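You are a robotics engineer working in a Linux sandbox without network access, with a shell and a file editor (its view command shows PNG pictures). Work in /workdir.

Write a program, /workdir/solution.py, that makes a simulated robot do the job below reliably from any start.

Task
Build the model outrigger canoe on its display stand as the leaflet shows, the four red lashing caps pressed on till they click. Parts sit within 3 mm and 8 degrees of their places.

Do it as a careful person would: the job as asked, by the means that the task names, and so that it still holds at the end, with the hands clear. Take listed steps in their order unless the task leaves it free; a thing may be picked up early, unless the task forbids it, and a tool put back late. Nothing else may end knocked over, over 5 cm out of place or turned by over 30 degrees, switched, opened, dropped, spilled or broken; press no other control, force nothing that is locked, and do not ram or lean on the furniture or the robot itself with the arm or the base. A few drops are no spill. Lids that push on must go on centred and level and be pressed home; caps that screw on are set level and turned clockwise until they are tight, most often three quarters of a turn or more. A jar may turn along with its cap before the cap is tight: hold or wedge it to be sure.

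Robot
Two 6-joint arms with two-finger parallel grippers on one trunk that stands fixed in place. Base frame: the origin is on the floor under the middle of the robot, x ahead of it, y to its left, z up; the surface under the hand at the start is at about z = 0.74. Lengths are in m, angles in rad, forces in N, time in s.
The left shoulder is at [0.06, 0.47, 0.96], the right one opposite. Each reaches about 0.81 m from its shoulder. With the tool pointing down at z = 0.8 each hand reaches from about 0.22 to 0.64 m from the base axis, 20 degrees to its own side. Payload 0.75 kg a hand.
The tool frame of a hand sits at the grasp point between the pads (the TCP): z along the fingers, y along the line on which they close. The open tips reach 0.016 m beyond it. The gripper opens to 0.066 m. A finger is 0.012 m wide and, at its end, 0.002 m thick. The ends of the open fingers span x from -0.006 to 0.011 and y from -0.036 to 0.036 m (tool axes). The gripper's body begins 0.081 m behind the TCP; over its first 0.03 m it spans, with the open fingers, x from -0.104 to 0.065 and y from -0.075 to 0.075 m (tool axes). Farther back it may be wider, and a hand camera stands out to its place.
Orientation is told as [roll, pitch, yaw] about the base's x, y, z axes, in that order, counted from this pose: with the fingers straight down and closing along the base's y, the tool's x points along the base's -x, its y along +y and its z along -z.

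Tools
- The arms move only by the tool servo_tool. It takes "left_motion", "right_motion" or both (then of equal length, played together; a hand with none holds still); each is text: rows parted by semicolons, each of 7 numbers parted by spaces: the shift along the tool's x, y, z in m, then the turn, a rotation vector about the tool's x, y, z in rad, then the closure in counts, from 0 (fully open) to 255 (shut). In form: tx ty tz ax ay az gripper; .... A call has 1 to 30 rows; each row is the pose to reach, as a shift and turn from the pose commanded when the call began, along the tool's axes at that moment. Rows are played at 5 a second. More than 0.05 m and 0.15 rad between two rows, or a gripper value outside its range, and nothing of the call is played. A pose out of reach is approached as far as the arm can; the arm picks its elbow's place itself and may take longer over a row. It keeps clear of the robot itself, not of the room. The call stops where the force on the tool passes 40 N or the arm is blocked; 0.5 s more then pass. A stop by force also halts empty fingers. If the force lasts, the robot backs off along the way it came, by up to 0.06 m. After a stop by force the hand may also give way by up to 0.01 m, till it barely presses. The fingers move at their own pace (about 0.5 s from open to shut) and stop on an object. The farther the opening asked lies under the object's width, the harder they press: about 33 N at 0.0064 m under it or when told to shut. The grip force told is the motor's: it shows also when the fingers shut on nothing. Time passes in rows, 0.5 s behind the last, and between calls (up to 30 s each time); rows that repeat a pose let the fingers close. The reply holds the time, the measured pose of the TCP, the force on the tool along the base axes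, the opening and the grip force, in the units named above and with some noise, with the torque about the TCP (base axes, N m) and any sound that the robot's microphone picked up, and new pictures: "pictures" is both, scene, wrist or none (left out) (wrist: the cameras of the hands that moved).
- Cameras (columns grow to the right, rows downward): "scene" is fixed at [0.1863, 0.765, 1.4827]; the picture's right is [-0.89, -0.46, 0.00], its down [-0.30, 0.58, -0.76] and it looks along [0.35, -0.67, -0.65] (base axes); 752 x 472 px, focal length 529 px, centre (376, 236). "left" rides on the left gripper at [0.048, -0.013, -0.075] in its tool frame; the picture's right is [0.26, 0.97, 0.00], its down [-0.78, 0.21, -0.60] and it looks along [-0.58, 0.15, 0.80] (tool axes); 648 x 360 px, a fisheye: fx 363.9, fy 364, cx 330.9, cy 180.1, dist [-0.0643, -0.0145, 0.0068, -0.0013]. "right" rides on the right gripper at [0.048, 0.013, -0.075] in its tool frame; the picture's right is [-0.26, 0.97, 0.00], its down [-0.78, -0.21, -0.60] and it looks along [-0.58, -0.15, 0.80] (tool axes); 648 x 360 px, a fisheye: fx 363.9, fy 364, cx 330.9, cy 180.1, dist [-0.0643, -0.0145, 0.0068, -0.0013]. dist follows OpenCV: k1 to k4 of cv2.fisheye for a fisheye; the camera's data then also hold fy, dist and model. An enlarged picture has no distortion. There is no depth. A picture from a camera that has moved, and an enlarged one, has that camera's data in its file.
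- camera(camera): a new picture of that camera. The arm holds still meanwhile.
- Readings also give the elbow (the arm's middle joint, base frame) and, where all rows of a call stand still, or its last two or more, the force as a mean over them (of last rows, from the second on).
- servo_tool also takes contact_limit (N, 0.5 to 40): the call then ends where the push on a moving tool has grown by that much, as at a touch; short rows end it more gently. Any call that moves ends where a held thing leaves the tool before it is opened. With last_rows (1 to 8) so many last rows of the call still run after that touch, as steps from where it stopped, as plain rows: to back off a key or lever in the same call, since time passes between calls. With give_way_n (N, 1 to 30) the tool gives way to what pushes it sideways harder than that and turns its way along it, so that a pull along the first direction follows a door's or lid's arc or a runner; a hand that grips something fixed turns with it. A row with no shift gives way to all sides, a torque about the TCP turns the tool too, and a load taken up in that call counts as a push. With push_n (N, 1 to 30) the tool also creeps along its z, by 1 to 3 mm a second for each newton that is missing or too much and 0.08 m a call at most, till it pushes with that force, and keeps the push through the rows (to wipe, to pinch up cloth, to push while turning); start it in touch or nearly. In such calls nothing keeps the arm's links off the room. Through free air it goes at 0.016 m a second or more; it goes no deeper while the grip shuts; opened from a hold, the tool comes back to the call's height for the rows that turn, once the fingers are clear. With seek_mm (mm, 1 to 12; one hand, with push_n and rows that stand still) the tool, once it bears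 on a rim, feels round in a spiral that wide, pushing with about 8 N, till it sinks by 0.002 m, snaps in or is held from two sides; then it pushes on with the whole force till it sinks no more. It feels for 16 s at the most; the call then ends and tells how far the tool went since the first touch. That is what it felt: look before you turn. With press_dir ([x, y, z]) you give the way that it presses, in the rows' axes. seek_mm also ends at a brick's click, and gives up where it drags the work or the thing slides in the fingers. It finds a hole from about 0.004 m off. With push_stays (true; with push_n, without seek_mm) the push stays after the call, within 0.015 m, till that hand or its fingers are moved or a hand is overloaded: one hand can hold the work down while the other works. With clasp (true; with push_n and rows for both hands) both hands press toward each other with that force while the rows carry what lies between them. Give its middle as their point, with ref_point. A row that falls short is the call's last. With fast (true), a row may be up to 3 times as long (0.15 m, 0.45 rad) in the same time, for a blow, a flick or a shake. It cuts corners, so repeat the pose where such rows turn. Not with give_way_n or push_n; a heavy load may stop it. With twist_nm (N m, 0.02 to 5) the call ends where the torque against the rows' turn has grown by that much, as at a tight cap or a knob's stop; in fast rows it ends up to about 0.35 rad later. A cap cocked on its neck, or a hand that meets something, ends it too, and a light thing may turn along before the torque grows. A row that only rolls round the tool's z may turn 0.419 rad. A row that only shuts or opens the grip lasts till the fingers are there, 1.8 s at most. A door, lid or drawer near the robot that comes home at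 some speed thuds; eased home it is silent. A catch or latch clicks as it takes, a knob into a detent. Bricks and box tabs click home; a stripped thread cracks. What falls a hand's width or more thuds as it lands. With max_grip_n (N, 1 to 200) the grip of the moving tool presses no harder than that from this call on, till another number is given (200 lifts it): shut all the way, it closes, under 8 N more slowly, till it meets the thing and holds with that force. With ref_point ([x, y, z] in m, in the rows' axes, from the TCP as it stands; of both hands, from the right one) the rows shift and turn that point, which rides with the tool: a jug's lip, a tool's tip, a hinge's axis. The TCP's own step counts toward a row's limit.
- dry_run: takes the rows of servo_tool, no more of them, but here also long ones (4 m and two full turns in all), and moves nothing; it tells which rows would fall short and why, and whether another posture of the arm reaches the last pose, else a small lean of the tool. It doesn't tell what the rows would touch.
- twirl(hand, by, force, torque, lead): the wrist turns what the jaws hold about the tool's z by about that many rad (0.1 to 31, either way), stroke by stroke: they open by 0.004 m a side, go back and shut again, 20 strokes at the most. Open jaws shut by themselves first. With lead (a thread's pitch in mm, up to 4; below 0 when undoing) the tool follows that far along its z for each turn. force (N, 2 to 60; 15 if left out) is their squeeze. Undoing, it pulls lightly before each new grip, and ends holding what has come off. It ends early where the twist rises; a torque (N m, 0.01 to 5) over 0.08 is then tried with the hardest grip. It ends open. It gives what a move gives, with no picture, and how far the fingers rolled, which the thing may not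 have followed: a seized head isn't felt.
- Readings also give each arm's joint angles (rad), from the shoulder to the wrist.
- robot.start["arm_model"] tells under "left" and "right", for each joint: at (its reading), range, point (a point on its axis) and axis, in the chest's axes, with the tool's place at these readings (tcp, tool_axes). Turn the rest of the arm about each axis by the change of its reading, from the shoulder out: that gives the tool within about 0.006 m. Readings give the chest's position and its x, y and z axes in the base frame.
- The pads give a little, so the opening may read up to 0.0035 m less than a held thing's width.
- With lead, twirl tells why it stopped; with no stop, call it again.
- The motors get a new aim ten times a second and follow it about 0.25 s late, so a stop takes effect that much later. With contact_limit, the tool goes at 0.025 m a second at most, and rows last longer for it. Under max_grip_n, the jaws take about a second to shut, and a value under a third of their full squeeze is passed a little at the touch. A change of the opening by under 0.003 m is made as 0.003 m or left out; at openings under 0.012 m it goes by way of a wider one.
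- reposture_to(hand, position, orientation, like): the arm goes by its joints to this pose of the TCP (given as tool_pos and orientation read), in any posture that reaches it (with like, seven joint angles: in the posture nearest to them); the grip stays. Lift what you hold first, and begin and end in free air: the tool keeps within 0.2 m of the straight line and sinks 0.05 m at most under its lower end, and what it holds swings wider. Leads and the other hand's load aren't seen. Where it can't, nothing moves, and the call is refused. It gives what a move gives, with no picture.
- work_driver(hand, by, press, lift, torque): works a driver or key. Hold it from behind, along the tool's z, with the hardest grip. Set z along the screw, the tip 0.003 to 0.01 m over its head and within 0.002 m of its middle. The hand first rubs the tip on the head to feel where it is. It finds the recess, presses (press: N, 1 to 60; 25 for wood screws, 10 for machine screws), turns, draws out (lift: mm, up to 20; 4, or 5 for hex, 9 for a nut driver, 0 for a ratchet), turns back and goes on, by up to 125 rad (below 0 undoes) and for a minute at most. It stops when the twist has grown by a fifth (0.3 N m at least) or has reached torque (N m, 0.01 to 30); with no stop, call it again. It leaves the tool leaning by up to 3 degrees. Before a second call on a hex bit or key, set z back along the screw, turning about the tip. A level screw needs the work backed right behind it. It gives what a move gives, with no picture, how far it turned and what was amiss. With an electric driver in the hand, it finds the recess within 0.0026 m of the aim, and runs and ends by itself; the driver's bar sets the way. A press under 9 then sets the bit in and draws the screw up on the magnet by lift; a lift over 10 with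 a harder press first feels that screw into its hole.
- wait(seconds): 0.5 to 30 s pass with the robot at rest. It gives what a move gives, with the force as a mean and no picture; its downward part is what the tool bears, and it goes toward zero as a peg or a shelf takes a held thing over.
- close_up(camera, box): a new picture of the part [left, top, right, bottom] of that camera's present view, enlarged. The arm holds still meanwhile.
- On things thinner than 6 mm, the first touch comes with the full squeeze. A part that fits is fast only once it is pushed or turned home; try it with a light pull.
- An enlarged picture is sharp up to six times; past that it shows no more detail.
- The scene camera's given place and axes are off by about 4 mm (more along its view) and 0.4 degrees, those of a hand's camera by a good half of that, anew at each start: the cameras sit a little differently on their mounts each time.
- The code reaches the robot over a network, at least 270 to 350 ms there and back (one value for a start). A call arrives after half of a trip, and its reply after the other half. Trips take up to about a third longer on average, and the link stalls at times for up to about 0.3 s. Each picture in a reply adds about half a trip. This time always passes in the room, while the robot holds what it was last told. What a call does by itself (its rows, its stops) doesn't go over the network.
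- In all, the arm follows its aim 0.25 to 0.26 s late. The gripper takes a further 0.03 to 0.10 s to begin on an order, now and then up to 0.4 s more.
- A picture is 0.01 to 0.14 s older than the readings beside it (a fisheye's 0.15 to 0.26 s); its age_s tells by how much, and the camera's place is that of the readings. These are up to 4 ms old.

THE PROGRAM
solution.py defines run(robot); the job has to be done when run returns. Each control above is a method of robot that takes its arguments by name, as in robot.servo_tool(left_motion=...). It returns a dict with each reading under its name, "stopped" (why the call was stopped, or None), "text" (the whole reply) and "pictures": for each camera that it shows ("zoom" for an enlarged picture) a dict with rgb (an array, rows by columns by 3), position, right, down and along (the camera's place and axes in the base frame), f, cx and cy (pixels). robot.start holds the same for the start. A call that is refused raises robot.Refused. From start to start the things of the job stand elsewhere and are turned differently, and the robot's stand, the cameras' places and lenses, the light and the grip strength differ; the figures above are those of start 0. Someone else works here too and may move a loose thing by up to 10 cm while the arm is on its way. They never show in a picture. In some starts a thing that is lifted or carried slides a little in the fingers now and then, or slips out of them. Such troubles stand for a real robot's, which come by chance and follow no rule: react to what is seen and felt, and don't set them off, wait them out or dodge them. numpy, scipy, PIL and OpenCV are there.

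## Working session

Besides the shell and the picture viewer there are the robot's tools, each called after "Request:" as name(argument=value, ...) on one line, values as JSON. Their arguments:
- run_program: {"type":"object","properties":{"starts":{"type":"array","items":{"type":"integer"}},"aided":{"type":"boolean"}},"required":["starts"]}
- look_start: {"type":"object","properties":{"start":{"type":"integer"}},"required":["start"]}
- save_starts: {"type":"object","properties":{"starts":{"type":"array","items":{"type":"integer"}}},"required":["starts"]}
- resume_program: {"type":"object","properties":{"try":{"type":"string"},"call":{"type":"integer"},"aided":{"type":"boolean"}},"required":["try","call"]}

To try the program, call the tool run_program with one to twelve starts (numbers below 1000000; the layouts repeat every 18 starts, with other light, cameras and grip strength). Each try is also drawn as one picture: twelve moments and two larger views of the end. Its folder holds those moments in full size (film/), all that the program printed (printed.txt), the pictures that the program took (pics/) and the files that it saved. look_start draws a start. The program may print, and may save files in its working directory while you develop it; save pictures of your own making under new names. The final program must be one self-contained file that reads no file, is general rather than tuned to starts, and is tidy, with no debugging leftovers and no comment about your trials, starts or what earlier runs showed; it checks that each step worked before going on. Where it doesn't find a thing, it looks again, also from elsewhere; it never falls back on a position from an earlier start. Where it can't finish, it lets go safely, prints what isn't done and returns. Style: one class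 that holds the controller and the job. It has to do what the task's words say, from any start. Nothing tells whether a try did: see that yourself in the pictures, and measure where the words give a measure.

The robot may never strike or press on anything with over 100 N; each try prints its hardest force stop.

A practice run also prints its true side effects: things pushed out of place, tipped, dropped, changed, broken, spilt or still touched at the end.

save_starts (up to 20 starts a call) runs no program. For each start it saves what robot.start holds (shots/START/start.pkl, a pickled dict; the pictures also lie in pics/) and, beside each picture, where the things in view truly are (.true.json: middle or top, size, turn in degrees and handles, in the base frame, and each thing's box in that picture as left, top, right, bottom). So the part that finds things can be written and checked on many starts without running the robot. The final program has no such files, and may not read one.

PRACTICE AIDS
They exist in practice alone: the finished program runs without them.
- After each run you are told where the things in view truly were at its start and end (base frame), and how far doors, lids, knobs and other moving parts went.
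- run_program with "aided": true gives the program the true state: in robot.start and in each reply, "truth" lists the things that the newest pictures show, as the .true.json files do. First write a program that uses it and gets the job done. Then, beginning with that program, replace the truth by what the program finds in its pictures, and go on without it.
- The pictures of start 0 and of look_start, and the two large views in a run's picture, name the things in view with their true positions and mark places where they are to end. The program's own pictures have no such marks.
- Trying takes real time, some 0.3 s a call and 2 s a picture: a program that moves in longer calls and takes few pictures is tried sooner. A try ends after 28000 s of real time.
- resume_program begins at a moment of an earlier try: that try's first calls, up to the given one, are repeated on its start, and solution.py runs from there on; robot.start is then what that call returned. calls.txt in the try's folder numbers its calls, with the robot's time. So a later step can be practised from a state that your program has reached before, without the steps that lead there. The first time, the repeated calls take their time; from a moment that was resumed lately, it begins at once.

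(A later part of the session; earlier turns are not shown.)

```bash
cd /workdir; sed -n '/def solve/,$p' src/core.py | head -270; cat /tmp/t20a.txt /tmp/t20b.txt
```

```text
    def solve(self, hand, T):
        """What the joints read when the tool truly is at T."""
        arm = self.arms[hand]
        return joints_for(hand, shifted(inverse(arm.base.T) @ T, SHOULDER[hand])) - arm.offset - arm.wobble

    def tool(self, hand):
        return self.frames(hand, self.joints(hand))[-1]

    def opening(self, hand):
        return self.reading[hand + "_grip_width"]

    def pose(self, node):
        """The pose in the base frame of an arm's tool, a camera or a thing."""
        if node is None:
            return np.eye(4)
        return self.tool(node.hand) if hasattr(node, "hand") else self.pose(node.parent) @ node.T

    def middle(self, thing):
        return apply(self.pose(thing), thing.form.centre)

    def sensitivity(self, node):
        """The node's twist, in its own frame, per change of the filter's state."""
        J = np.zeros((6, len(self.covariance)))
        if hasattr(node, "hand"):
            J[:, node.offset_at] = J[:, node.wobble_at] = jacobian(node.hand, self.joints(node.hand) + node.offset)
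            J[:, node.base.at] = adjoint(inverse(self.pose(node)) @ node.base.T)
        elif node is not None:
            J = adjoint(inverse(node.T)) @ self.sensitivity(node.parent)
            if node.at:
                J[:, node.at] += np.eye(6)
        return J

    def nudge(self, change):
        for arm in self.arms.values():
            arm.offset, arm.wobble = arm.offset + change[arm.offset_at], arm.wobble + change[arm.wobble_at]
        for node in self.nodes:
            node.T = node.T @ twist(change[node.at])

    def remember(self):
        keys = "T", "parent", "found", "offset", "wobble"
        return [(node, {key: vars(node)[key] for key in keys if key in vars(node)}) for node in (*self.nodes, *self.arms.values())], self.covariance.copy()

    def restore(self, memory):
        for node, values in memory[0]:
            vars(node).update(values)
        self.covariance = memory[1].copy()

    def loosen(self, thing, shift, turn, about=None):
        """Adds doubt about a thing's pose: in mm and rad along the base axes, or the axes of the frame about."""
        A = adjoint(inverse(self.pose(thing)) @ (frame(p=self.middle(thing)) if about is None else about))
        self.covariance[thing.at, thing.at] += A @ spread(shift, turn) @ A.T

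    def put(self, thing, parent, T):
        """Sets a thing's pose on its parent, forgetting what was known of it."""
        thing.parent, thing.T, thing.found = parent, T, True
        self.covariance[thing.at] = self.covariance[:, thing.at] = 0

    def attach(self, thing, parent):
        """Lets a thing ride on another parent from now on."""
        T = inverse(self.pose(parent)) @ self.pose(thing)
        F = np.eye(len(self.covariance))
        F[thing.at] = self.sensitivity(thing) - adjoint(inverse(T)) @ self.sensitivity(parent)
        thing.parent, thing.T, self.covariance = parent, T, F @ self.covariance @ F.T

    def assume(self, thing, W, shift, turn, host=None, about=None):
        """Takes it that a thing is at W, within these mm and rad along the base axes, or the axes of the frame about."""
        T, about = self.pose(thing), frame(p=self.middle(thing)) if about is None else about
        back = inverse(about)
        J = adjoint(back @ T) @ self.sensitivity(thing) - adjoint(back @ self.pose(host)) @ self.sensitivity(host)
        miss, K = untwist(back @ W @ inverse(T) @ about), self.covariance @ J.T
        weights = np.linalg.inv(J @ K + spread(shift, turn))
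        self.nudge(K @ weights @ miss)
        self.covariance = self.covariance - K @ weights @ K.T

    def age(self, arm):
        """The part of the joints' errors that depends on the posture changes as the arm moves."""
        q = self.joints(arm.hand)
        keep, arm.seen_from = math.exp(-0.01 - norm(q - arm.seen_from) / 1.5), q
        arm.wobble = arm.wobble * keep
        self.covariance[arm.wobble_at] *= keep
        self.covariance[:, arm.wobble_at] *= keep
        self.covariance[arm.wobble_at, arm.wobble_at] += np.diag(WOBBLE) ** 2 * (1 - keep**2)

    # -------------------------------------------------------------- seeing

    @staticmethod
    def pixels(camera, points):
        """Where a camera's plain picture shows these points of its own frame."""
        off = np.minimum(np.arccos(unit(points)[:, 2]), 1.1)
        return unit(points[:, :2]) * (off * np.polyval([*camera.dist[::-1], 1], off**2))[:, None] * camera.focal + camera.centre

    def photograph(self, camera, points, margin=0.008):
        """An enlarged picture around these points."""
        for arm in self.arms.values():
            self.age(arm)
        local = apply(inverse(self.pose(camera)), np.atleast_2d(points))
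        pixels = self.pixels(camera, local)
        middle = np.clip((pixels.min(0) + pixels.max(0)) / 2, 12, camera.size - 12)
        half = np.clip(np.abs(pixels - middle).max() + margin * camera.focal.max() / norm(local, axis=1).min(), 36, 250)
        middle[0] = np.clip(middle[0], half, camera.size[0] - half)
        halves = np.minimum(half, np.minimum(middle, camera.size - middle))
        reply = self.call("close_up", camera=camera.name, box=[int(round(x)) for x in (*(middle - halves), *(middle + halves))])
        view = make_view(reply["pictures"]["zoom"])
        view.camera, view.table = camera, camera.table
        return view

    def fingers(self, arm):
        """The two fingers, as things that ride on the arm."""
        return [Record(kind=None, form=form, parent=arm, T=frame(p=Y * side * self.opening(arm.hand) / 2), at=None) for side, form in FINGERS.items()]

    def bodies(self, eye):
        """All that can stand in the way of a camera: the thing, its shape, its pose and a margin."""
        found = [(thing, thing.form, self.pose(thing), 0.0) for thing in self.things if thing.found and getattr(thing.parent, "found", True)]
        for hand, arm in self.arms.items():
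            frames = self.frames(hand, self.joints(hand))
            found += [("finger", finger.form, frames[-1] @ finger.T, 0.8 * MM) for finger in self.fingers(arm)]
            if eye is not arm.camera:
                found += [("arm", BODY[hand], frames[-1], 0.0), *[("arm", form, frames[i], 0.0) for i, form in LIMBS.items()]]
        return found

    def covers(self, view):
        """The bodies in the view, with their poses in the camera's frame."""
        back = inverse(self.pose(view.camera))
        corner = math.atan(norm(np.maximum(np.abs(view.centre), np.abs(view.size - view.centre))) / view.f)
        found = [(thing, form, back @ T, grow) for thing, form, T, grow in self.bodies(view.camera)]
        return [item for item, p in zip(found, [apply(T, form.centre) for _, form, T, _ in found])
                if norm(p) < item[1].radius or math.acos(p[2] / norm(p)) < corner + math.asin(item[1].radius / norm(p))]

    def expose(self, view, ignored=()):
        """Readies a view for a search: its free pixels are those that no known body but the ignored ones fills."""
        view.back = inverse(self.pose(view.camera))
        view.free = open_pixels(view, [(form, T, grow) for thing, form, T, grow in self.covers(view) if not any(thing is t for t in ignored)])
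        return view

    def outlines(self, view, things, count=300):
        back, covers = inverse(self.pose(view.camera)), self.covers(view)
        lines = []
        for thing in things:
            T = back @ self.pose(thing)
            way = unit(apply(T, thing.form.centre))
            near = [(form, W, grow) for _, form, W, grow in covers if not (form is thing.form and np.allclose(W, T))
                    and norm(np.cross(apply(W, form.centre), way)) < form.radius + 1.5 * thing.form.radius]
            lines.append(outline(view, thing.form, T, near, count))
            lines[-1].T = T
        return lines

    def seen_sensitivity(self, view, things, lines):
        camera = self.sensitivity(view.camera)
        return np.vstack([adjoint(line.T) @ self.sensitivity(thing) - camera for thing, line in zip(things, lines)])

    def align(self, view, things):
        """Lays the things' outlines on the view's edges and updates the filter.

        Gives the share of each thing's outline that is matched, or NaN for one that is out of sight.
        """
        total, size = np.zeros(len(self.covariance)), 6 * len(things)
        blocks = [slice(i, i + 6) for i in range(0, size, 6)]
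        for share in (1, 0.08):
            lines = self.outlines(view, things, 150)
            if sum(len(line.points) for line in lines) < 15:
                return np.full(len(things), np.nan)
            J = self.seen_sensitivity(view, things, lines)
            S = J @ self.covariance @ J.T
            motion = np.concatenate([pixel_motion(view, line.points) @ np.eye(size)[block] for line, block in zip(lines, blocks)])
            change = hunt(view, *[np.concatenate([vars(line)[key] for line in lines]) for key in ("pixels", "normals")], motion, S * share)
            if not change.any():
                break
            step = self.covariance @ J.T @ np.linalg.solve(S + 1e-12 * np.eye(size), change)
            self.nudge(step)
            total += step
        for reach, width in ((9, 4), (5, 2.2), (4, 1.4)):
            lines = self.outlines(view, things)
            J = self.seen_sensitivity(view, things, lines)
            S, change, found = J @ self.covariance @ J.T, np.zeros(size), []
            for thing, line, block in zip(things, lines, blocks):
                A = adjoint(line.T @ frame(p=thing.form.centre))
                doubt = 0.12 if thing.kind else 0.3
                depth = np.r_[apply(line.T, thing.form.centre), 0, 0, 0] * doubt * MM / thing.form.radius
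                S[block, block] += A @ spread(doubt, doubt * MM / thing.form.levers) @ A.T + np.outer(depth, depth)
                if len(line.points) > 9:
                    rows = np.einsum("ni,nij->nj", line.normals, pixel_motion(view, line.points))
                    found.append((block, rows, emphasis(line.normals), crossings(view, line.pixels, line.normals, reach), 0.25 * MM * view.f / line.points[:, 2]))
            for _ in range(3):
                information, pull, scores = np.zeros((size, size)), np.zeros(size), np.full(len(things), np.nan)
                for block, rows, shares, (offsets, strengths), blur in found:
                    offset, trust = nearest_crossing(offsets, strengths, rows @ change[block], np.hypot(width, 0.7 * blur)[:, None])
                    weighted = rows.T * trust / (4 + 4 * blur**2)
                    information[block, block], pull[block] = weighted @ rows, weighted @ offset
                    scores[block.start // 6] = trust @ shares
                gain = np.linalg.inv(np.eye(size) + information @ S)
                weights = gain @ (pull + information @ J @ total)
                change = S @ weights - J @ total
            step = self.covariance @ J.T @ weights - total
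            self.nudge(step)
            total += step
        K = self.covariance @ J.T
        self.covariance = self.covariance - K @ gain @ information @ K.T
        self.covariance = (self.covariance + self.covariance.T) / 2
        return scores

    def match(self, view, things):
        """Aligns the things, leaving out those that the view does not bear out; if that is all, the arm may be farther off than thought."""
        memory, scores, kept, arm = self.remember(), np.full(len(things), np.nan), np.arange(len(things)), view.camera.parent
        while len(kept):
            scores[kept] = self.align(view, [things[i] for i in kept])
            if not (scores[kept] < POOR).any():
                break
            self.restore(memory)
            kept = kept[scores[kept] >= POOR]
        if arm and (scores < FAIR).any() and not (scores > FAIR).any():
            first = self.remember()
            self.restore(memory)
            self.covariance[arm.wobble_at, arm.wobble_at] += np.diag(3 * WOBBLE) ** 2
            again = self.align(view, things)
            if (again > GOOD).any() and not (again < POOR).any():
                return again
            self.restore(first)
        return scores

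    # -------------------------------------------------------------- keeping clear

    def rides_on(self, thing, carrier):
        return thing is carrier or getattr(thing, "parent", None) is not None and self.rides_on(thing.parent, carrier)

    def cloud(self, without=()):
        """Points on the leaflet and on all the things that are neither held nor among or upon those in without."""
        return np.concatenate([self.leaflet] + [
            apply(self.pose(thing), thing.form.skin) for thing in self.things
            if thing.found and not any(self.rides_on(thing, carrier) for carrier in (*without, *self.arms.values()))])

    def arm_cloud(self, hand, q, opening, load=None):
        """Points on an arm and on its load (a shape and its pose in the hand)."""
        frames = self.frames(hand, q)
        return np.concatenate([apply(frames[-1], gripper_points(hand, opening)), apply(frames[2], LIMBS[2].skin[::12]),
                               *([apply(frames[-1] @ load[1], load[0].skin)] if load else [])])

    def load(self, hand):
        held = self.arms[hand].load
        return held and (held.form, held.T)

    def slots(self, name):
        """The poses that a part may have in its rack."""
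        rack, apart, height, lean = SLOTS[name]
        return [self.pose(self.the(rack)) @ placed(x, 0, height) @ turn @ frame(rotation(Y * lean))
                for x in (-apart, apart) for turn in KINDS[rack].turns[:2 // len(KINDS[name].turns)] if self.the(rack).found]

    def unknown(self):
        """Where missing things may stand: where they last were, in their racks, or anywhere as long as the rack is missing too."""
        clouds = []
        for thing in self.things:
            if not thing.found and thing.lingers:
                clouds.append(apply(self.pose(thing), thing.form.skin))
            if not thing.found and not thing.fallen and not thing.step and thing.kind in SLOTS:
                clouds += [apply(W, thing.form.skin) for W in self.slots(thing.kind)] or [CELLS + Z * thing.form.corners[:, 2].max()] * (not self.steps[0].done)
        return clouds

    def obstacles(self, hand):
        other = OTHER[hand]
        return np.concatenate([self.cloud(), *self.unknown(), self.arm_cloud(other, self.joints(other), self.opening(other), self.load(other))])

    def clearance(self, hand, q, points, opening, load=None, furniture=True):
        """The gap between the arm with its load and the points or the furniture."""
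        frames = self.frames(hand, q)
        tool = frames[-1]
        local = (points - tool[:3, 3]) @ tool[:3, :3]
        gap = gripper_gap(hand, local, opening)
        if furniture:
            gap = min(gap, tip_height(tool, opening) + 6 * MM - TABLE, headroom(tool, BODY[hand].corners) - 4 * MM)
        elbow, way = frames[2][:3, 3], frames[2][:3, 2]
        high = points[points[:, 2] > min(frames[4][2, 3], elbow[2]) - 0.08] - elbow
```

```bash
cd /workdir; sed -n '/def clearance/,$p' src/core.py | tail -n +11; sed -n '/^def legs/,/^def /p;/^def leeway/,/^def /p;/^def joints_for/,/^def /p' src/*.py; grep -n "STRETCHED\b" src/geo.py; sed -n 232,300p src/hands.py
```

```text
        if len(high):
            gap = min(gap, norm(high - np.clip(high @ way, 0, FOREARM)[:, None] * way, axis=1).min() - 0.038)
        if load:
            form, T = load
            local = apply(inverse(T), local)
            local = local[((local > form.corners.min(0) - 0.03) & (local < form.corners.max(0) + 0.03)).all(1)]
            if len(local):
                gap = min(gap, (form.hull[:, :3] @ local.T + form.hull[:, 3:]).max(0).min())
            if furniture:
                gap = min(gap, headroom(tool @ T, form.corners))
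        return gap

    def route(self, hand, goal, opening, brushing):
        """Joint waypoints from where the arm is to the goal, clear of everything or at worst brushing past."""
        start, points, load = self.joints(hand), self.obstacles(hand), self.load(hand)
        ends = [(q, self.clearance(hand, q, points, opening, load)) for q in (start, goal)]
        sweep, known = load[0].radius if load else 0, {}

        def length(a, b):
            return norm((a - b) * [0.6, 0.6, 0.45, 0.25 + sweep, 0.25 + sweep, 0.12 + sweep])

        def free(a, b, margin):
            key = a.tobytes(), b.tobytes(), margin
            if key not in known:
                path = [a, *legs(a, b)]
                samples = np.concatenate([np.linspace(p, q, int(length(p, q) / 0.015) + 2) for p, q in zip(path, path[1:])])
                known[key] = all(
                    self.clearance(hand, q, points, opening, load) > min(margin, *[gap - 1.5 * MM + 0.1 * length(q, end) for end, gap in ends])
                    for q in self.random.permutation(samples))
            return known[key]

        def exits(q):
            T = self.frames(hand, q)[-1]
            inward = unit((SHOULDER[hand] - T[:3, 3]) * [1, 1, 0])
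            ways = [Z * 0.04, -T[:3, 2] * 0.06, Z * 0.1, -T[:3, 2] * 0.13, Z * 0.1 + inward * 0.04, Z * 0.2 + inward * 0.1]
            return [q] + [p for p in (self.solve(hand, shifted(T, way)) for way in ways) if leeway(p) > min(0, leeway(q)) - 0.03]

        scatter = self.random.normal(size=(40, 6)) * [0.3, 0.35, 0.3, 0.2, 0.3, 0.3] * np.linspace(0.4, 1.4, 40)[:, None]
        middles = [[]] + [[q] for q in (start + goal) / 2 + scatter - [0, 0.3, 0, 0, 0, 0] if leeway(q) > 0]
        paths = [[start, a, *middle, b, goal] for a, b, middle in itertools.product(exits(start), exits(goal), middles)]
        paths.sort(key=lambda path: sum(map(length, path, path[1:])) + 0.1 * len(path))
        for margin in (20 * MM, 8 * MM, 3 * MM, -2 * MM)[:3 + brushing]:
            for path in paths:
                if all(free(a, b, margin) for a, b in zip([path[0], path[-2], *path[1:-2]], [path[1], path[-1], *path[2:-1]])):
                    return [b for a, b in zip(path, path[1:]) if b is not a]
        self.note("ROUTE", start, goal, [gap for _, gap in ends], len(exits(start)), len(exits(goal)))
        raise Setback("no free way for the %s hand" % hand)

    # -------------------------------------------------------------- moving

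    def lag(self, arm, q, way):
        """How far the joints stay off their aims after turning this way; a joint that is to rest gets the middle."""
        lag = arm.lag * self.lag_scale(q)
        return lag.mean(0) + (lag[1] - lag[0]) / 2 * np.clip(way / 1.2e-3, -1, 1)

    @staticmethod
    def lag_scale(q):
        scale = np.ones((2, 6))
        scale[0, 1] = max(0.3, (UPPER_ARM[0] * math.cos(q[1]) + UPPER_ARM[2] * math.sin(q[1]) + FOREARM * math.sin(q[1] + q[2])) / 0.5)
        return scale

    def aim(self, hand):
        """The pose that the arm has last been told; at the start and after a stop it is told anew to stay where it is."""
        arm, q = self.arms[hand], self.joints(hand)
        if arm.aim is None:
            arm.aim, aim = self.read_tool(hand), tool_at(hand, q - self.lag(arm, q, 0 * q))
            with contextlib.suppress(Setback):
                self.reading = self.call("reposture_to", hand=hand, position=aim[:3, 3].tolist(), like=self.reading[hand + "_joint angles"],
                                         orientation=Rotation.from_matrix(aim[:3, :3] @ DOWN).as_euler("xyz").tolist())
                arm.aim = self.read_tool(hand) if self.reading["stopped"] else aim
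        return arm.aim

    def send(self, hand, aims, **options):
        """Plays these aims for the tool, one a row; a stop is a setback."""
        arm, rows = self.arms[hand], []
        for aim in aims:
            last = rows[-1] if rows else self.aim(hand)
            count = int(max(norm(aim[:3, 3] - last[:3, 3]) / 0.048, angle(aim, last) / 0.145)) + 1
            rows += [between(last, aim, i / count) for i in range(1, count + 1)]
        for first in range(0, len(rows), 30):
            back, part = inverse(arm.aim), rows[first:first + 30]
            text = "; ".join(" ".join("%.6f" % x for x in untwist(back @ row)) + " %d" % arm.closure for row in part)
            self.reading = self.call("servo_tool", **{hand + "_motion": text}, **options)
            arm.aim = part[-1]
            if self.reading["stopped"] or any("out of reach" in key for key in self.reading):
                arm.aim = self.arms[OTHER[hand]].aim = None
                raise Setback("the %s hand was stopped: %s" % (hand, self.reading["stopped"] or "out of reach"))
        if norm(self.reading[hand + "_contact_force"]) > OVERLOAD:
            arm.aim = self.arms[OTHER[hand]].aim = None

    def play(self, hand, path, speed=0.2, learn=True, **options):
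        """Runs the arm through joint waypoints, aiming ahead of each joint by its lag."""
        arm, start, aims = self.arms[hand], self.joints(hand), []
        path = [q for a, b in zip([start, *path], path) for q in legs(a, b)]
        for a, b in zip([start, *path], path):
            way, stretched = b - a, min(a[2], b[2]) < STRETCHED
            count = int(norm(way * [0.6, 0.5, 0.4, 0.2, 0.2, 0.2]) / (0.2 * speed)) + 1
            way[1:3] += stretched * 0.9e-3 * np.sign(way[1] + way[2])
            aims += [q - self.lag(arm, q, way) for q in np.linspace(a, b, count + 1)[0 if stretched or count > 1 and not aims else 1:]]
        aims = np.clip(aims, JOINT_RANGE[0] - 0.06, JOINT_RANGE[1] + 0.025)
        self.send(hand, [tool_at(hand, q) for q in aims], **options)
        if learn and norm((self.tool(hand) - self.frames(hand, path[-1])[-1])[:3, 3]) > 0.014:
            self.note("ASTRAY", hand, (self.tool(hand) - self.frames(hand, path[-1])[-1])[:3, 3])
            arm.aim = None
        elif learn and len(path) == 1:
            way = path[-1] - start
            self.learn(arm, aims[-1], way * ((np.abs(way) > 5e-3) & (np.abs(way) < 0.15)), 0.15)

    def learn(self, arm, aim, way, gain):
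        """Updates the lag of the joints that have just turned toward their aims."""
        q = self.joints(arm.hand)
        behind = (q - aim) / self.lag_scale(q)
        for joint in np.nonzero(way)[0]:
            at = int(way[joint] > 0), joint
            arm.lag[at] += gain * np.clip(behind[at] - arm.lag[at], -0.009, 0.009)
        arm.lag = np.clip(arm.lag, LAG - np.ptp(LAG, axis=0) / 2 - 0.004, LAG + np.ptp(LAG, axis=0) / 2 + 0.004)

    def inch(self, hand, way, gain=0.3):
        """Turns some joints a little, and leaves all aims where friction holds the joints best."""
        arm, q = self.arms[hand], self.joints(hand)
        aim = q + way - self.lag(arm, q, np.sign(way))
        self.send(hand, [tool_at(hand, p) for p in (aim, aim, q + way - self.lag(arm, q, 0 * way))])
        self.learn(arm, aim, way, gain)

    def slide(self, hand, T, speed=0.06, **options):
        """Moves the tool to T on a straight line."""
        start = self.tool(hand)
        count = int(max(norm(T[:3, 3] - start[:3, 3]) / 0.035, angle(T, start) / 0.2)) + 1
        self.play(hand, [self.solve(hand, between(start, T, i / count)) for i in range(1, count + 1)], speed, **options)

    def grip(self, hand, opening, **options):
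        arm = self.arms[hand]
        arm.closure = int(np.interp(opening, *CLOSURES))
        self.send(hand, [self.aim(hand)] * 2, **options)
def joints_for(hand, T):
    """The joint angles, elbow up, that put the tool at T (one pose or many) or stretch the arm toward it."""
    x, y, z = np.moveaxis(T[..., :3, 3] - T[..., :3, 2] * HAND - SHOULDER[hand], -1, 0)
    upper, out, s = norm(UPPER_ARM), np.hypot(x, y), -SIDE[hand]
    far = np.minimum(np.hypot(out, z) + 1e-9, upper + FOREARM - 1e-6)
    yaw, slope = np.arctan2(y, x), np.arctan2(out, z)
    lift = slope - np.arccos(np.minimum((upper**2 + far**2 - FOREARM**2) / (2 * upper * far), 1)) - math.atan2(UPPER_ARM[0], UPPER_ARM[2])
    pitch = slope + np.arccos(np.maximum((FOREARM**2 + far**2 - upper**2) / (2 * FOREARM * far), -1))
    rx, ry, rz = np.moveaxis(T[..., :3, :3], (-2, -1), (0, 1))
    rx, ry = np.cos(yaw) * rx + np.sin(yaw) * ry, np.cos(yaw) * ry - np.sin(yaw) * rx
    rx, rz = np.cos(pitch) * rx - np.sin(pitch) * rz, np.sin(pitch) * rx + np.cos(pitch) * rz
    bend = np.arccos(np.clip(rz[2], -1, 1))
    return np.stack([s * yaw, lift, pitch - lift, s * np.arctan2(ry[2], rx[2]), bend, s * np.arctan2(rz[1], -rz[0])], -1)


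def leeway(q):
def leeway(q):
    """How far the nearest joint is from the end of its usable range."""
    return np.minimum(q - JOINT_RANGE[0], JOINT_RANGE[1] - q).min(-1)


def legs(a, b):
def legs(a, b):
    """The waypoints of a move from a to b in which a stretched arm's shoulder and elbow never turn against each other."""
    way, path = b - a, []
    if min(a[2], b[2]) > STRETCHED or way[1] * way[2] > -1e-6:
        return [b]
    ends = np.linspace(a, b, int(abs(way[1]) / 0.08) + 2)
    for p, q in zip(ends, ends[1:]):
        upper_corner = np.where((np.arange(6) == 1) == (way[1] < 0), q, p)
        path += [upper_corner, q] if min(p[2], q[2]) < STRETCHED else [q]
    return path
from core import *

REST = np.array([0.24, 0.42, 1.07])
# Parts of a larger radius don't fit into a close picture of their joints.
LONG = 0.035


class Hands(Core):
    def note(self, *words):
        pass

    # -------------------------------------------------------------- looking

    def look(self, camera, things, points=None, margin=0.012):
        """Photographs the points, or else the things, and fits the things to the picture."""
        if points is None:
            points = np.concatenate([apply(self.pose(thing), thing.form.corners) for thing in things])
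        return self.match(self.photograph(camera, points, margin), things)

    def viewpoint(self, hand, points, distances, busy=(), across=(), unlike=(), without=()):
        """A pose from which the hand's camera sees the points, apart from the busy points and not along the ways across."""
        arm, centre, now = self.arms[hand], np.mean(points, 0), self.joints(hand)
        ahead, options = apply(arm.camera.T, unit(np.array([0, -0.25, 1]))) - arm.camera.T[:3, 3], []
        for yaw, pitch, roll, distance in self.random.uniform([-2.4, -1.0, -0.6, distances[0]], [2.4, 0.9, 0.6, distances[1]], (500, 4)):
            R = rotation(Z * (yaw - 0.5 * SIDE[hand])) @ rotation(Y * pitch) @ rotation(X * roll) @ DOWN
            eye = centre - R @ ahead * distance
            options.append((frame(R, eye - R @ arm.camera.T[:3, 3]), eye))
        here = self.pose(arm.camera)
        if unit(apply(inverse(here), centre)) @ unit([0, -0.2, 1]) > 0.9 and distances[0] * 0.8 < norm(here[:3, 3] - centre) < distances[1] * 1.1:
            options.append((self.tool(hand), here[:3, 3]))
        rated = []
        for T, eye in options:
            q, ray = self.solve(hand, T), unit(centre - eye)
            if leeway(q) > 0.1 and q[2] > STRETCHED + 0.05 and T[0, 3] > 0.16 and ray[2] < -0.25:
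                cost = norm(centre - eye) / distances[1] + 0.1 * norm(q - now) + sum(2 * (ray @ way) ** 2 for way in across) + sum(3 * max(0, ray @ way + 0.2) ** 2 for way in unlike)
                rated.append((cost + max(0, 0.3 - leeway(q)), T, q, eye))
        bodies = [(form, W) for thing, form, W, _ in self.bodies(arm.camera)
                  if not any(thing is t for t in without) and not (thing == "finger" and norm(W[:3, 3] - self.tool(hand)[:3, 3]) < 0.04)]
        solid, best = self.obstacles(hand), (np.inf, None)
        for cost, T, q, eye in sorted(rated, key=lambda option: option[0]):
            if cost >= best[0]:
                break
            if self.clearance(hand, q, solid, self.opening(hand), self.load(hand)) > 0.025 and (
                    not len(busy) or self.clearance(hand, q, busy, WIDEST) > 0.028):
                shown = unhidden(points - eye, np.arange(len(points)), [(form, shifted(W, -eye), -1 * MM) for form, W in bodies])
                best = min(best, (cost + 3 * (1 - len(shown) / len(points)), T), key=lambda option: option[0])
        return best[1]

    def travel(self, hand, T, opening=None, insist=True):
        """Goes to T around all that is in the way, setting the fingers to the opening meanwhile; the other hand may have to yield."""
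        goal = self.solve(hand, T)
        if leeway(goal) < -0.04:
            raise Setback("out of the %s hand's reach" % hand)
        try:
            path = self.route(hand, goal, max(opening or 0, self.opening(hand)), not insist)
        except Setback:
            if not insist:
                raise
            self.retire(OTHER[hand], False)
            return self.travel(hand, T, opening, False)
        if opening is not None:
            self.arms[hand].closure = int(np.interp(opening, *CLOSURES))
        self.play(hand, path, 0.25)

    def peer(self, hand, points, distances, opening=WIDEST, **demands):
        """Takes the hand to a viewpoint, if there is one."""
        T = self.viewpoint(hand, points, distances, **demands)
        if T is not None:
            self.travel(hand, T, None if self.arms[hand].load else opening)
        return T is not None

    def retire(self, hand, insist=True):
        """Takes the hand out of the way, turned so that what it holds has room."""
        load, points = self.load(hand), self.cloud()
        poses = [frame(rotation(Z * yaw) @ DOWN, REST * [1, SIDE[hand], 1]) for yaw in (0, np.pi / 2, -np.pi / 2)]
        T = max(poses, key=lambda T: min(0.025, self.clearance(hand, self.solve(hand, T), points, WIDEST, load))) if load else poses[0]
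        if norm((self.tool(hand) - T)[:3, 3]) > 0.04:
            self.travel(hand, T, None if load else WIDEST, insist)

    # -------------------------------------------------------------- choosing grasps

    def goal(self, step):
        """Where a step's part belongs, given where the parts that hold it are."""
        frames = [self.pose(host.thing) @ inverse(host.T) @ step.T for host in step.hosts]
        points = np.array([apply(W, point) for W, point in zip(frames, step.points)])
        R = frames[0][:3, :3]
        if len(points) == 2:
            R = swing(R @ unit(step.points[1] - step.points[0]), unit(points[1] - points[0])) @ R
        return frame(R, points.mean(0) - R @ step.points.mean(0))
< truncated lines 256-817 >
... range(6):
            loose = [thing for thing in self.loose() if thing.kind not in ("hull", "float") and not any(thing is other for other in stuck)
                     and self.pose(thing)[2, 3] < TABLE + 0.015 and self.ground(self.pose(thing)[:3, 3]) == TABLE]
            best = self.best_drag(HANDS, [*without, *loose])
            if not best.cost + 0.7 < self.best_drag(HANDS, without).cost:
                return
            clouds = [apply(self.pose(thing), thing.form.skin) for thing in loose]
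            gaps = [min(self.stand_gaps(best.path, points, False).min(), self.stand_gaps(best.path[-1:], points, True)[0] - 0.012) for points in clouds]
            blocks = [thing for i in np.argsort(gaps) for thing in [loose[i]] if gaps[i] < 0.008 and np.isfinite(self.access(thing)[0])]
            if not blocks:
                return
            keep_out = np.concatenate([*[apply(W, board * 1.1) for W in best.path], apply(best.path[-1], board * [1.55, 1.2, 1])])
            if len(self.free_spots(blocks[0], self.cloud(blocks[:1]), keep_out)[0]) < 10:
                stuck.append(blocks[0])
            else:
                self.park(blocks[0], keep_out)

    def empty_hands(self, but=None):
        for hand, arm in self.arms.items():
            if arm.load and arm.load is not but:
                self.set_aside(hand)

    def make_lane(self, without=()):
        """Clears the stand's way as well as can be done, and leaves the hands empty."""
        def attempt():
            self.empty_hands()
            self.clear_way(without)

        self.try_to(attempt, tries=3)
        self.recover()
        self.empty_hands()

    def bring_stand(self, good_enough=lambda: False):
        """Drags the stand toward the robot, as far as there is room or till it is good enough."""
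        stand = self.the("stand")
        for _ in range(4):
            if good_enough():
                return
            now, best = self.work_cost(self.pose(stand)[None], self.cloud([stand]))[0], self.best_drag(self.free_hands())
            self.note("drag %.2f -> %.2f" % (now, best.cost))
            if best.cost > now - 0.45:
                return
            self.drag(best.path, best.hand, best.grasp)

    def hold_up(self, step):
        """Takes the float or the hull out of the stand's way, with the hand that is not needed for dragging."""
        stand, thing, finish = self.the("stand"), step.thing, {}
        for hand in HANDS:
            best = self.best_drag([OTHER[hand]], [thing])
            here, stand.T = stand.T, best.path[-1]
            finish[hand] = np.minimum(self.finishing(step, thing)[hand], 3 + self.leverage(step)) + 2 * min(best.cost, 20) + 0.3 * best.effort
            stand.T = here
        self.retire(self.fetch(thing, finish, 0))

    def make_way(self, step):
        """Brings the cradles for the float or the hull within easy reach."""
        def cost():
            return min(costs.min() for costs in self.finishing(step, step.thing).values())

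        if step.kind == "float":
            self.bring_stand(lambda: cost() < 1.5)
            if cost() > 2.2 and step.thing.parent is None:
                self.hold_up(step)
                self.bring_stand(lambda: cost() < 1)
        else:
            if step.thing.parent is None:
                self.make_lane([step.thing])
                self.hold_up(step)
            self.bring_stand()

    def bring_canoe(self):
        """Drags the stand on with the hull and the float on it, if it does not yet suit the work."""
        stand = self.the("stand")
        if self.work_cost(self.pose(stand)[None], self.cloud([stand]))[0] > 0.5:
            self.make_lane()
            self.bring_stand()

    # -------------------------------------------------------------- the job

    def choose(self, step):
        """Takes the loose part of the step's kind that is easiest to get at."""
        loose = [thing for thing in self.things if thing.kind == step.kind and thing.step is None]
        if not any(thing.found for thing in loose):
            self.find_again(loose[0])
        step.thing = min((thing for thing in loose if thing.found), key=lambda thing: self.access(thing)[0])
        step.thing.step = step

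    def install(self, step):
        if step.thing is None:
            self.choose(step)
        thing, stand = step.thing, self.the("stand")
        self.empty_hands(thing)
        if not thing.found:
            self.find_again(thing)
        if step.kind in ("float", "hull") and thing.parent is not stand:
            self.make_way(step)
        if step.kind == "tiki" and thing.parent is None:
            self.face(thing, 3)
        if thing.parent is stand:
            self.reconsider(step)
        if thing.parent is not stand or not self.in_place(step) and not self.carries(step):
            hand = self.fetch(thing, self.finishing(step, thing))
            self.fit(step, hand)
            self.release(hand, stand)
            if not self.shows(step, hand):
                self.reconsider(step)
        if step.kind == "tiki":
            self.face(thing, 6)
        if not self.in_place(step):
            raise Setback("the %s does not sit right" % step.kind)
        step.done = True

    def carries(self, step):
        """Tells whether other parts have been put on a step's part."""
        return any(host is step and other.thing and other.thing.parent is self.the("stand") for other in self.steps for host in other.hosts)

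    def recover(self):
        """After a setback: finds out what the hands still hold, and looks for what has been lost."""
        for hand, arm in self.arms.items():
            thing = arm.load
            if thing and self.opening(hand) < max(arm.held_at - 0.012, min(0.6 * MM, arm.held_at / 2)):
                arm.load = None
                self.forget(thing, fallen=True)
                self.slide(hand, shifted(self.tool(hand), Z * 0.03))
            elif thing is self.the("stand"):
                self.release(hand, None)
                self.forget(thing)
        for thing in self.things:
            if not thing.found and (thing.seen_at is not None or thing.kind == "stand" and thing.step):
                self.find_again(thing)

    def persist(self, action, *arguments, tries=7):
        """Does something, recovering from its setbacks."""
        for attempt in range(tries):
            if self.reading["t"] > PATIENCE:
                raise TimeoutError("the job takes too long")
            try:
                if attempt:
                    self.recover()
                return action(*arguments)
            except (Setback, ValueError, LookupError) as setback:
                self.note("SETBACK", repr(setback))
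                last = setback
        raise Setback(last)

    def try_to(self, action, *arguments, tries):
        """The same for something that the rest of the job does not depend on."""
        try:
            self.persist(action, *arguments, tries=tries)
        except Setback as setback:
            print(setback)

    def review(self):
        """Looks the canoe over from several sides, and reopens the steps whose parts are not as they should be."""
        stand, rays, doubted = self.the("stand"), [], [step for step in self.steps[1:] if step.done]
        for hand in 3 * HANDS:
            if not doubted:
                break
            self.retire(OTHER[hand])
            points = np.array([self.middle(step.thing) for step in doubted])
            size = norm(points - points.mean(0), axis=1).max()
            if self.peer(hand, points, (0.18 + 0.6 * size, 0.28 + 0.6 * size), across=rays):
                camera = self.arms[hand].camera
                rays.append(0.7 * unit(points.mean(0) - self.pose(camera)[:3, 3]))
                self.loosen(stand, [1, 1, 0.1], [0.001, 0.001, 0.004])
                self.look(camera, [stand, self.the("hull"), self.the("float")])
                for step in [step for step in doubted if unit(apply(inverse(self.pose(camera)), self.middle(step.thing))) @ unit([0, -0.15, 1]) > 0.8]:
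                    self.loosen(step.thing, 0.5, 0.012 if len(step.points) == 1 else 0.004, self.pose(step.thing))
                    score = self.look(camera, [step.thing, step.hosts[0].thing])[0]
                    self.note("review", step.kind, round(score, 2), self.rel(step))
                    if score > FAIR and self.in_place(step):
                        doubted = [other for other in doubted if other is not step]
        for step in doubted:
            step.done = False

    def build(self):
        self.persist(self.survey)
        stand, first = self.the("stand"), self.steps[0]
        stand.step, first.thing, first.done = first, stand, True
        self.snap("step0")
        self.carry_on()

    def press_caps(self):
        caps = [step for step in self.steps if step.kind == "cap" and step.done]
        for host in self.steps[2], self.steps[1]:
            pair = [cap for cap in caps if cap.hosts[0] is host]
            clicks = min(len(caps), self.clicks + sum(not cap.clicked for cap in pair))
            if len(pair) == 2 and clicks > self.clicks:
                self.try_to(self.press, pair, clicks, tries=4)

    def carry_on(self):
        stand = self.the("stand")
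        for _ in range(3):
            for step in self.steps:
                if not step.done and all(host.thing and host.thing.parent is stand or host.done for host in step.hosts):
                    self.note("-----", [other is step for other in self.steps].index(True), step.kind)
                    self.try_to(self.install, step, tries=3 if step.thing and step.thing.parent is stand else 8)
                    if step.kind == "hull" and step.done:
                        self.try_to(self.bring_canoe, tries=3)
                    if step.kind == "cap":
                        self.press_caps()
                    self.snap("step%d" % [other is step for other in self.steps].index(True))
            self.try_to(self.review, tries=3)
            if all(step.done for step in self.steps):
                return

    def let_down(self, hand):
        """Lowers what a hand holds till it bears on something, and lets go of it there."""
        with contextlib.suppress(Setback):
            self.slide(hand, self.grounded(hand, self.tool(hand)), learn=False, contact_limit=8)
        self.release(hand, None)

    def finish(self):
        """Puts down what the hands still hold, takes them clear and tells what is left to do."""
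        for hand, arm in self.arms.items():
            for action in (self.set_aside, self.set_aside, self.let_down, self.retire, self.retire):
                if arm.load or action == self.retire:
                    with contextlib.suppress(Setback):
                        action(hand)
        undone = [step.kind for step in self.steps if not step.done] + ["click of a cap"] * max(0, 4 - self.clicks)
        print("Not done: " + ", ".join(undone) if undone else "The canoe is built.")


def run(robot):
105:STRETCHED = 0.92
152:    if min(a[2], b[2]) > STRETCHED or way[1] * way[2] > -1e-6:
157:        path += [upper_corner, q] if min(p[2], q[2]) < STRETCHED else [q]
                        return cost, j
            return np.inf, 0

        onward = stops.spot_costs + [min(checked(other, stops.table[other][spot] + values[other][:, None], spot)[0] for other in HANDS)
                                     for spot in range(len(stops.spots))]
        totals = stops.table[hand] + onward[:, None, None] + 2
        for i in range(len(spec.grasps)):
            for spot in np.argsort(totals[:, i].min(1))[:4]:
                cost, j = checked(hand, np.where(np.arange(len(spec.grasps))[:, None] == i, totals[spot], np.inf), spot)
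                if np.isfinite(cost):
                    yield i, cost, Record(T=stops.spots[spot] @ spec.turns[j], taker=None)
                    break

    def handover(self, spec, hand, stops, values, points):
        """For each of the hand's grasps, the best pose and grasp in which the other hand takes the part over."""
        other, turns = OTHER[hand], len(spec.turns)
        if not len(stops.air):
            return
        takes = (stops.aloft[other] + values[other][:, None]).reshape(len(stops.air), -1)
        takers = [j for j in np.argsort(takes.min(0))[:70] if np.isfinite(takes[:, j].min())]
        for i in range(len(spec.grasps) if takers else 0):
            totals, best = stops.aloft[hand][:, i, :1] + takes[:, takers] + 2, (np.inf, None)
            for k in np.argsort(totals.min(0)):
                stop = totals[:, k].argmin()
                if totals[stop, k] >= best[0]:
                    break
                gap = self.pair_gap(spec, hand, i * turns, takers[k])
                cost = totals[stop, k] + 2 * max(0, 1 - gap / (16 * MM))
                if gap > 7 * MM and cost < best[0]:
                    best = cost, Record(T=stops.air[stop], taker=spec.grasps[takers[k] // turns], turn=spec.turns[takers[k] % turns])
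            yield i, *best

    def nearest_grasp(self, thing):
        """The indices of the grasp and turn that come closest to how a part is held."""
        spec = KINDS[thing.kind]
        off = thing.T @ spec.tools
        misses = norm(off[..., :3, :3] @ PAD + off[..., :3, 3] - PAD, axis=-1) / 0.02 + norm(off[..., :3, :3] - np.eye(3), axis=(-2, -1))
        return np.unravel_index(misses.argmin(), misses.shape)

    # -------------------------------------------------------------- taking and letting go

    def rename(self, thing, turn):
        """Gives a symmetric part the frame that is turned by turn."""
        A = adjoint(inverse(turn))
        thing.T = thing.T @ turn
        self.covariance[thing.at] = A @ self.covariance[thing.at]
        self.covariance[:, thing.at] = self.covariance[:, thing.at] @ A.T

    def settle(self, hand, T, point, within, tries=4, speed=0.05):
        """Goes to T and corrects till the point (in the tool's frame) is within these mm along the base axes."""
        for _ in range(tries):
            miss = apply(self.tool(hand), point) - apply(T, point)
            if norm(miss / (np.array(within) * MM)) < 1 and angle(self.tool(hand), T) < 0.012:
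                return
            self.slide(hand, T, speed)

    def make_room(self, hand, poses, load=None):
        """Sends the other hand to its rest if it is in the way of these poses."""
        other = OTHER[hand]
        points = self.arm_cloud(other, self.joints(other), self.opening(other), self.load(other))
        if any(self.clearance(hand, self.solve(hand, T), points, WIDEST, load, furniture=False) < 0.028 for T in poses):
            self.retire(other)

    def pick(self, thing, hand, grasp, askew=0):
        arm, opening = self.arms[hand], spread_for(skewed(grasp.T, grasp.width, askew)[1])

        def stance(back):
            return raised(*skewed(self.pose(thing) @ grasp.T, grasp.width, askew)) @ frame(p=-Z * back)
```

```bash
cd /workdir; grep -n "JOINT_RANGE =\|^HAND\b\|UPPER_ARM.*=\|^DOWN" src/geo.py; sed -n '/^def shifted/,/^$/p' src/geo.py; sed -n 300,325p src/hands.py; grep -n "poke_poses" src/*.py; cat /tmp/t20a.txt /tmp/t20b.txt
```

```text
16:DOWN = np.diag([-1.0, 1.0, -1.0])
102:UPPER_ARM, FOREARM, HAND = np.array([0.06, 0, 0.3]), 0.3, 0.2
103:JOINT_RANGE = np.array([[-2.0, -1.7, 0.47, -2.9, 0.22, -2.98], [2.0, 1.19, 3.0, 2.9, 2.16, 2.98]])
def shifted(T, shift):
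    T = T.copy()
    T[..., :3, 3] += shift
    return T


        giver = getattr(thing.parent, "hand", None)
        if not giver:
            self.make_room(hand, [stance(0), stance(0.045), shifted(stance(0), Z * 0.05)], (thing.form, inverse(grasp.T)))
        wide = self.clearance(hand, self.solve(hand, stance(0.045)), self.obstacles(hand), WIDEST) > 8 * MM
        self.travel(hand, stance(0.045), WIDEST if wide else opening)
        self.loosen(thing, [1.5, 1.5, 0.2], [0.003, 0.003, 0.02])
        if not giver:
            self.sighted(arm.camera, thing)
        elif not self.regain(thing, [arm.camera, self.arms[giver].camera]).any():
            raise Setback("the %s can't be made out in the hand" % thing.kind)
        arm.closure, arm.grasp = int(np.interp(opening, *CLOSURES)), grasp
        self.slide(hand, stance(0.02))
        self.sighted(arm.camera, thing, apply(self.pose(thing), grasp.point))
        self.slide(hand, stance(0))
        self.settle(hand, stance(0), PAD, [1.6, 1.6, 1.6], 3)
        self.grip(hand, 0)
        self.note("grip", thing.kind, hand, round(self.opening(hand) / MM, 1), round(grasp.width / MM, 1))
        if not -5 * MM < self.opening(hand) - grasp.width < 2.5 * MM or self.opening(hand) < 0.8 * MM:
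            self.open_and_leave(hand)
            self.lose(thing, "the fingers did not close on the %s" % thing.kind)
        self.attach(thing, arm)
        arm.load, arm.held_at, thing.propped = thing, self.opening(hand), False
        if giver:
            self.open_and_leave(giver)
        point, closing, axis = apply(thing.T, grasp.point), thing.T[:3, :3] @ grasp.T[:3, 1], thing.T[:3, 2]
src/fit.py:274:        for cost, T in itertools.islice(self.poke_poses("left", tops["left"], points), 25):
src/fit.py:276:            for more, W in itertools.islice(self.poke_poses("right", tops["right"], points), 25):
src/hands.py:499:    def poke_poses(self, hand, point, points, way=0 * X):
src/hands.py:523:                            if np.isfinite(access) for cost, T in itertools.islice(self.poke_poses(hand, spot, points, way), 1)]
2 57s sim 1153 [385.  29.] -90 undone 0 seat 2.78 R|boom 2.92 H|park small_sail|park large_sail|drum 2.96 H|drum 2.48 H|prow 5.91 H|prow 3.62 H|stern 3.55 H|blind paddle|large_sail 4.06 H|small_sail 5.57 H|small_sail 3.39 H
9 65s sim 1245 [438.  50.] -90 undone 0 park cap|park seat|seat 7.32 R|seat 5.55 H|seat 2.91 R|boom 4.12 H|askew boom 0.9|tiki 3.85 R|prow 6.66 H|prow 4.01 H|stern 3.44 H|blind paddle|large_sail 6.36 H|large_sail 3.95 H|small_sail 5.90 H|blind small_sail
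```

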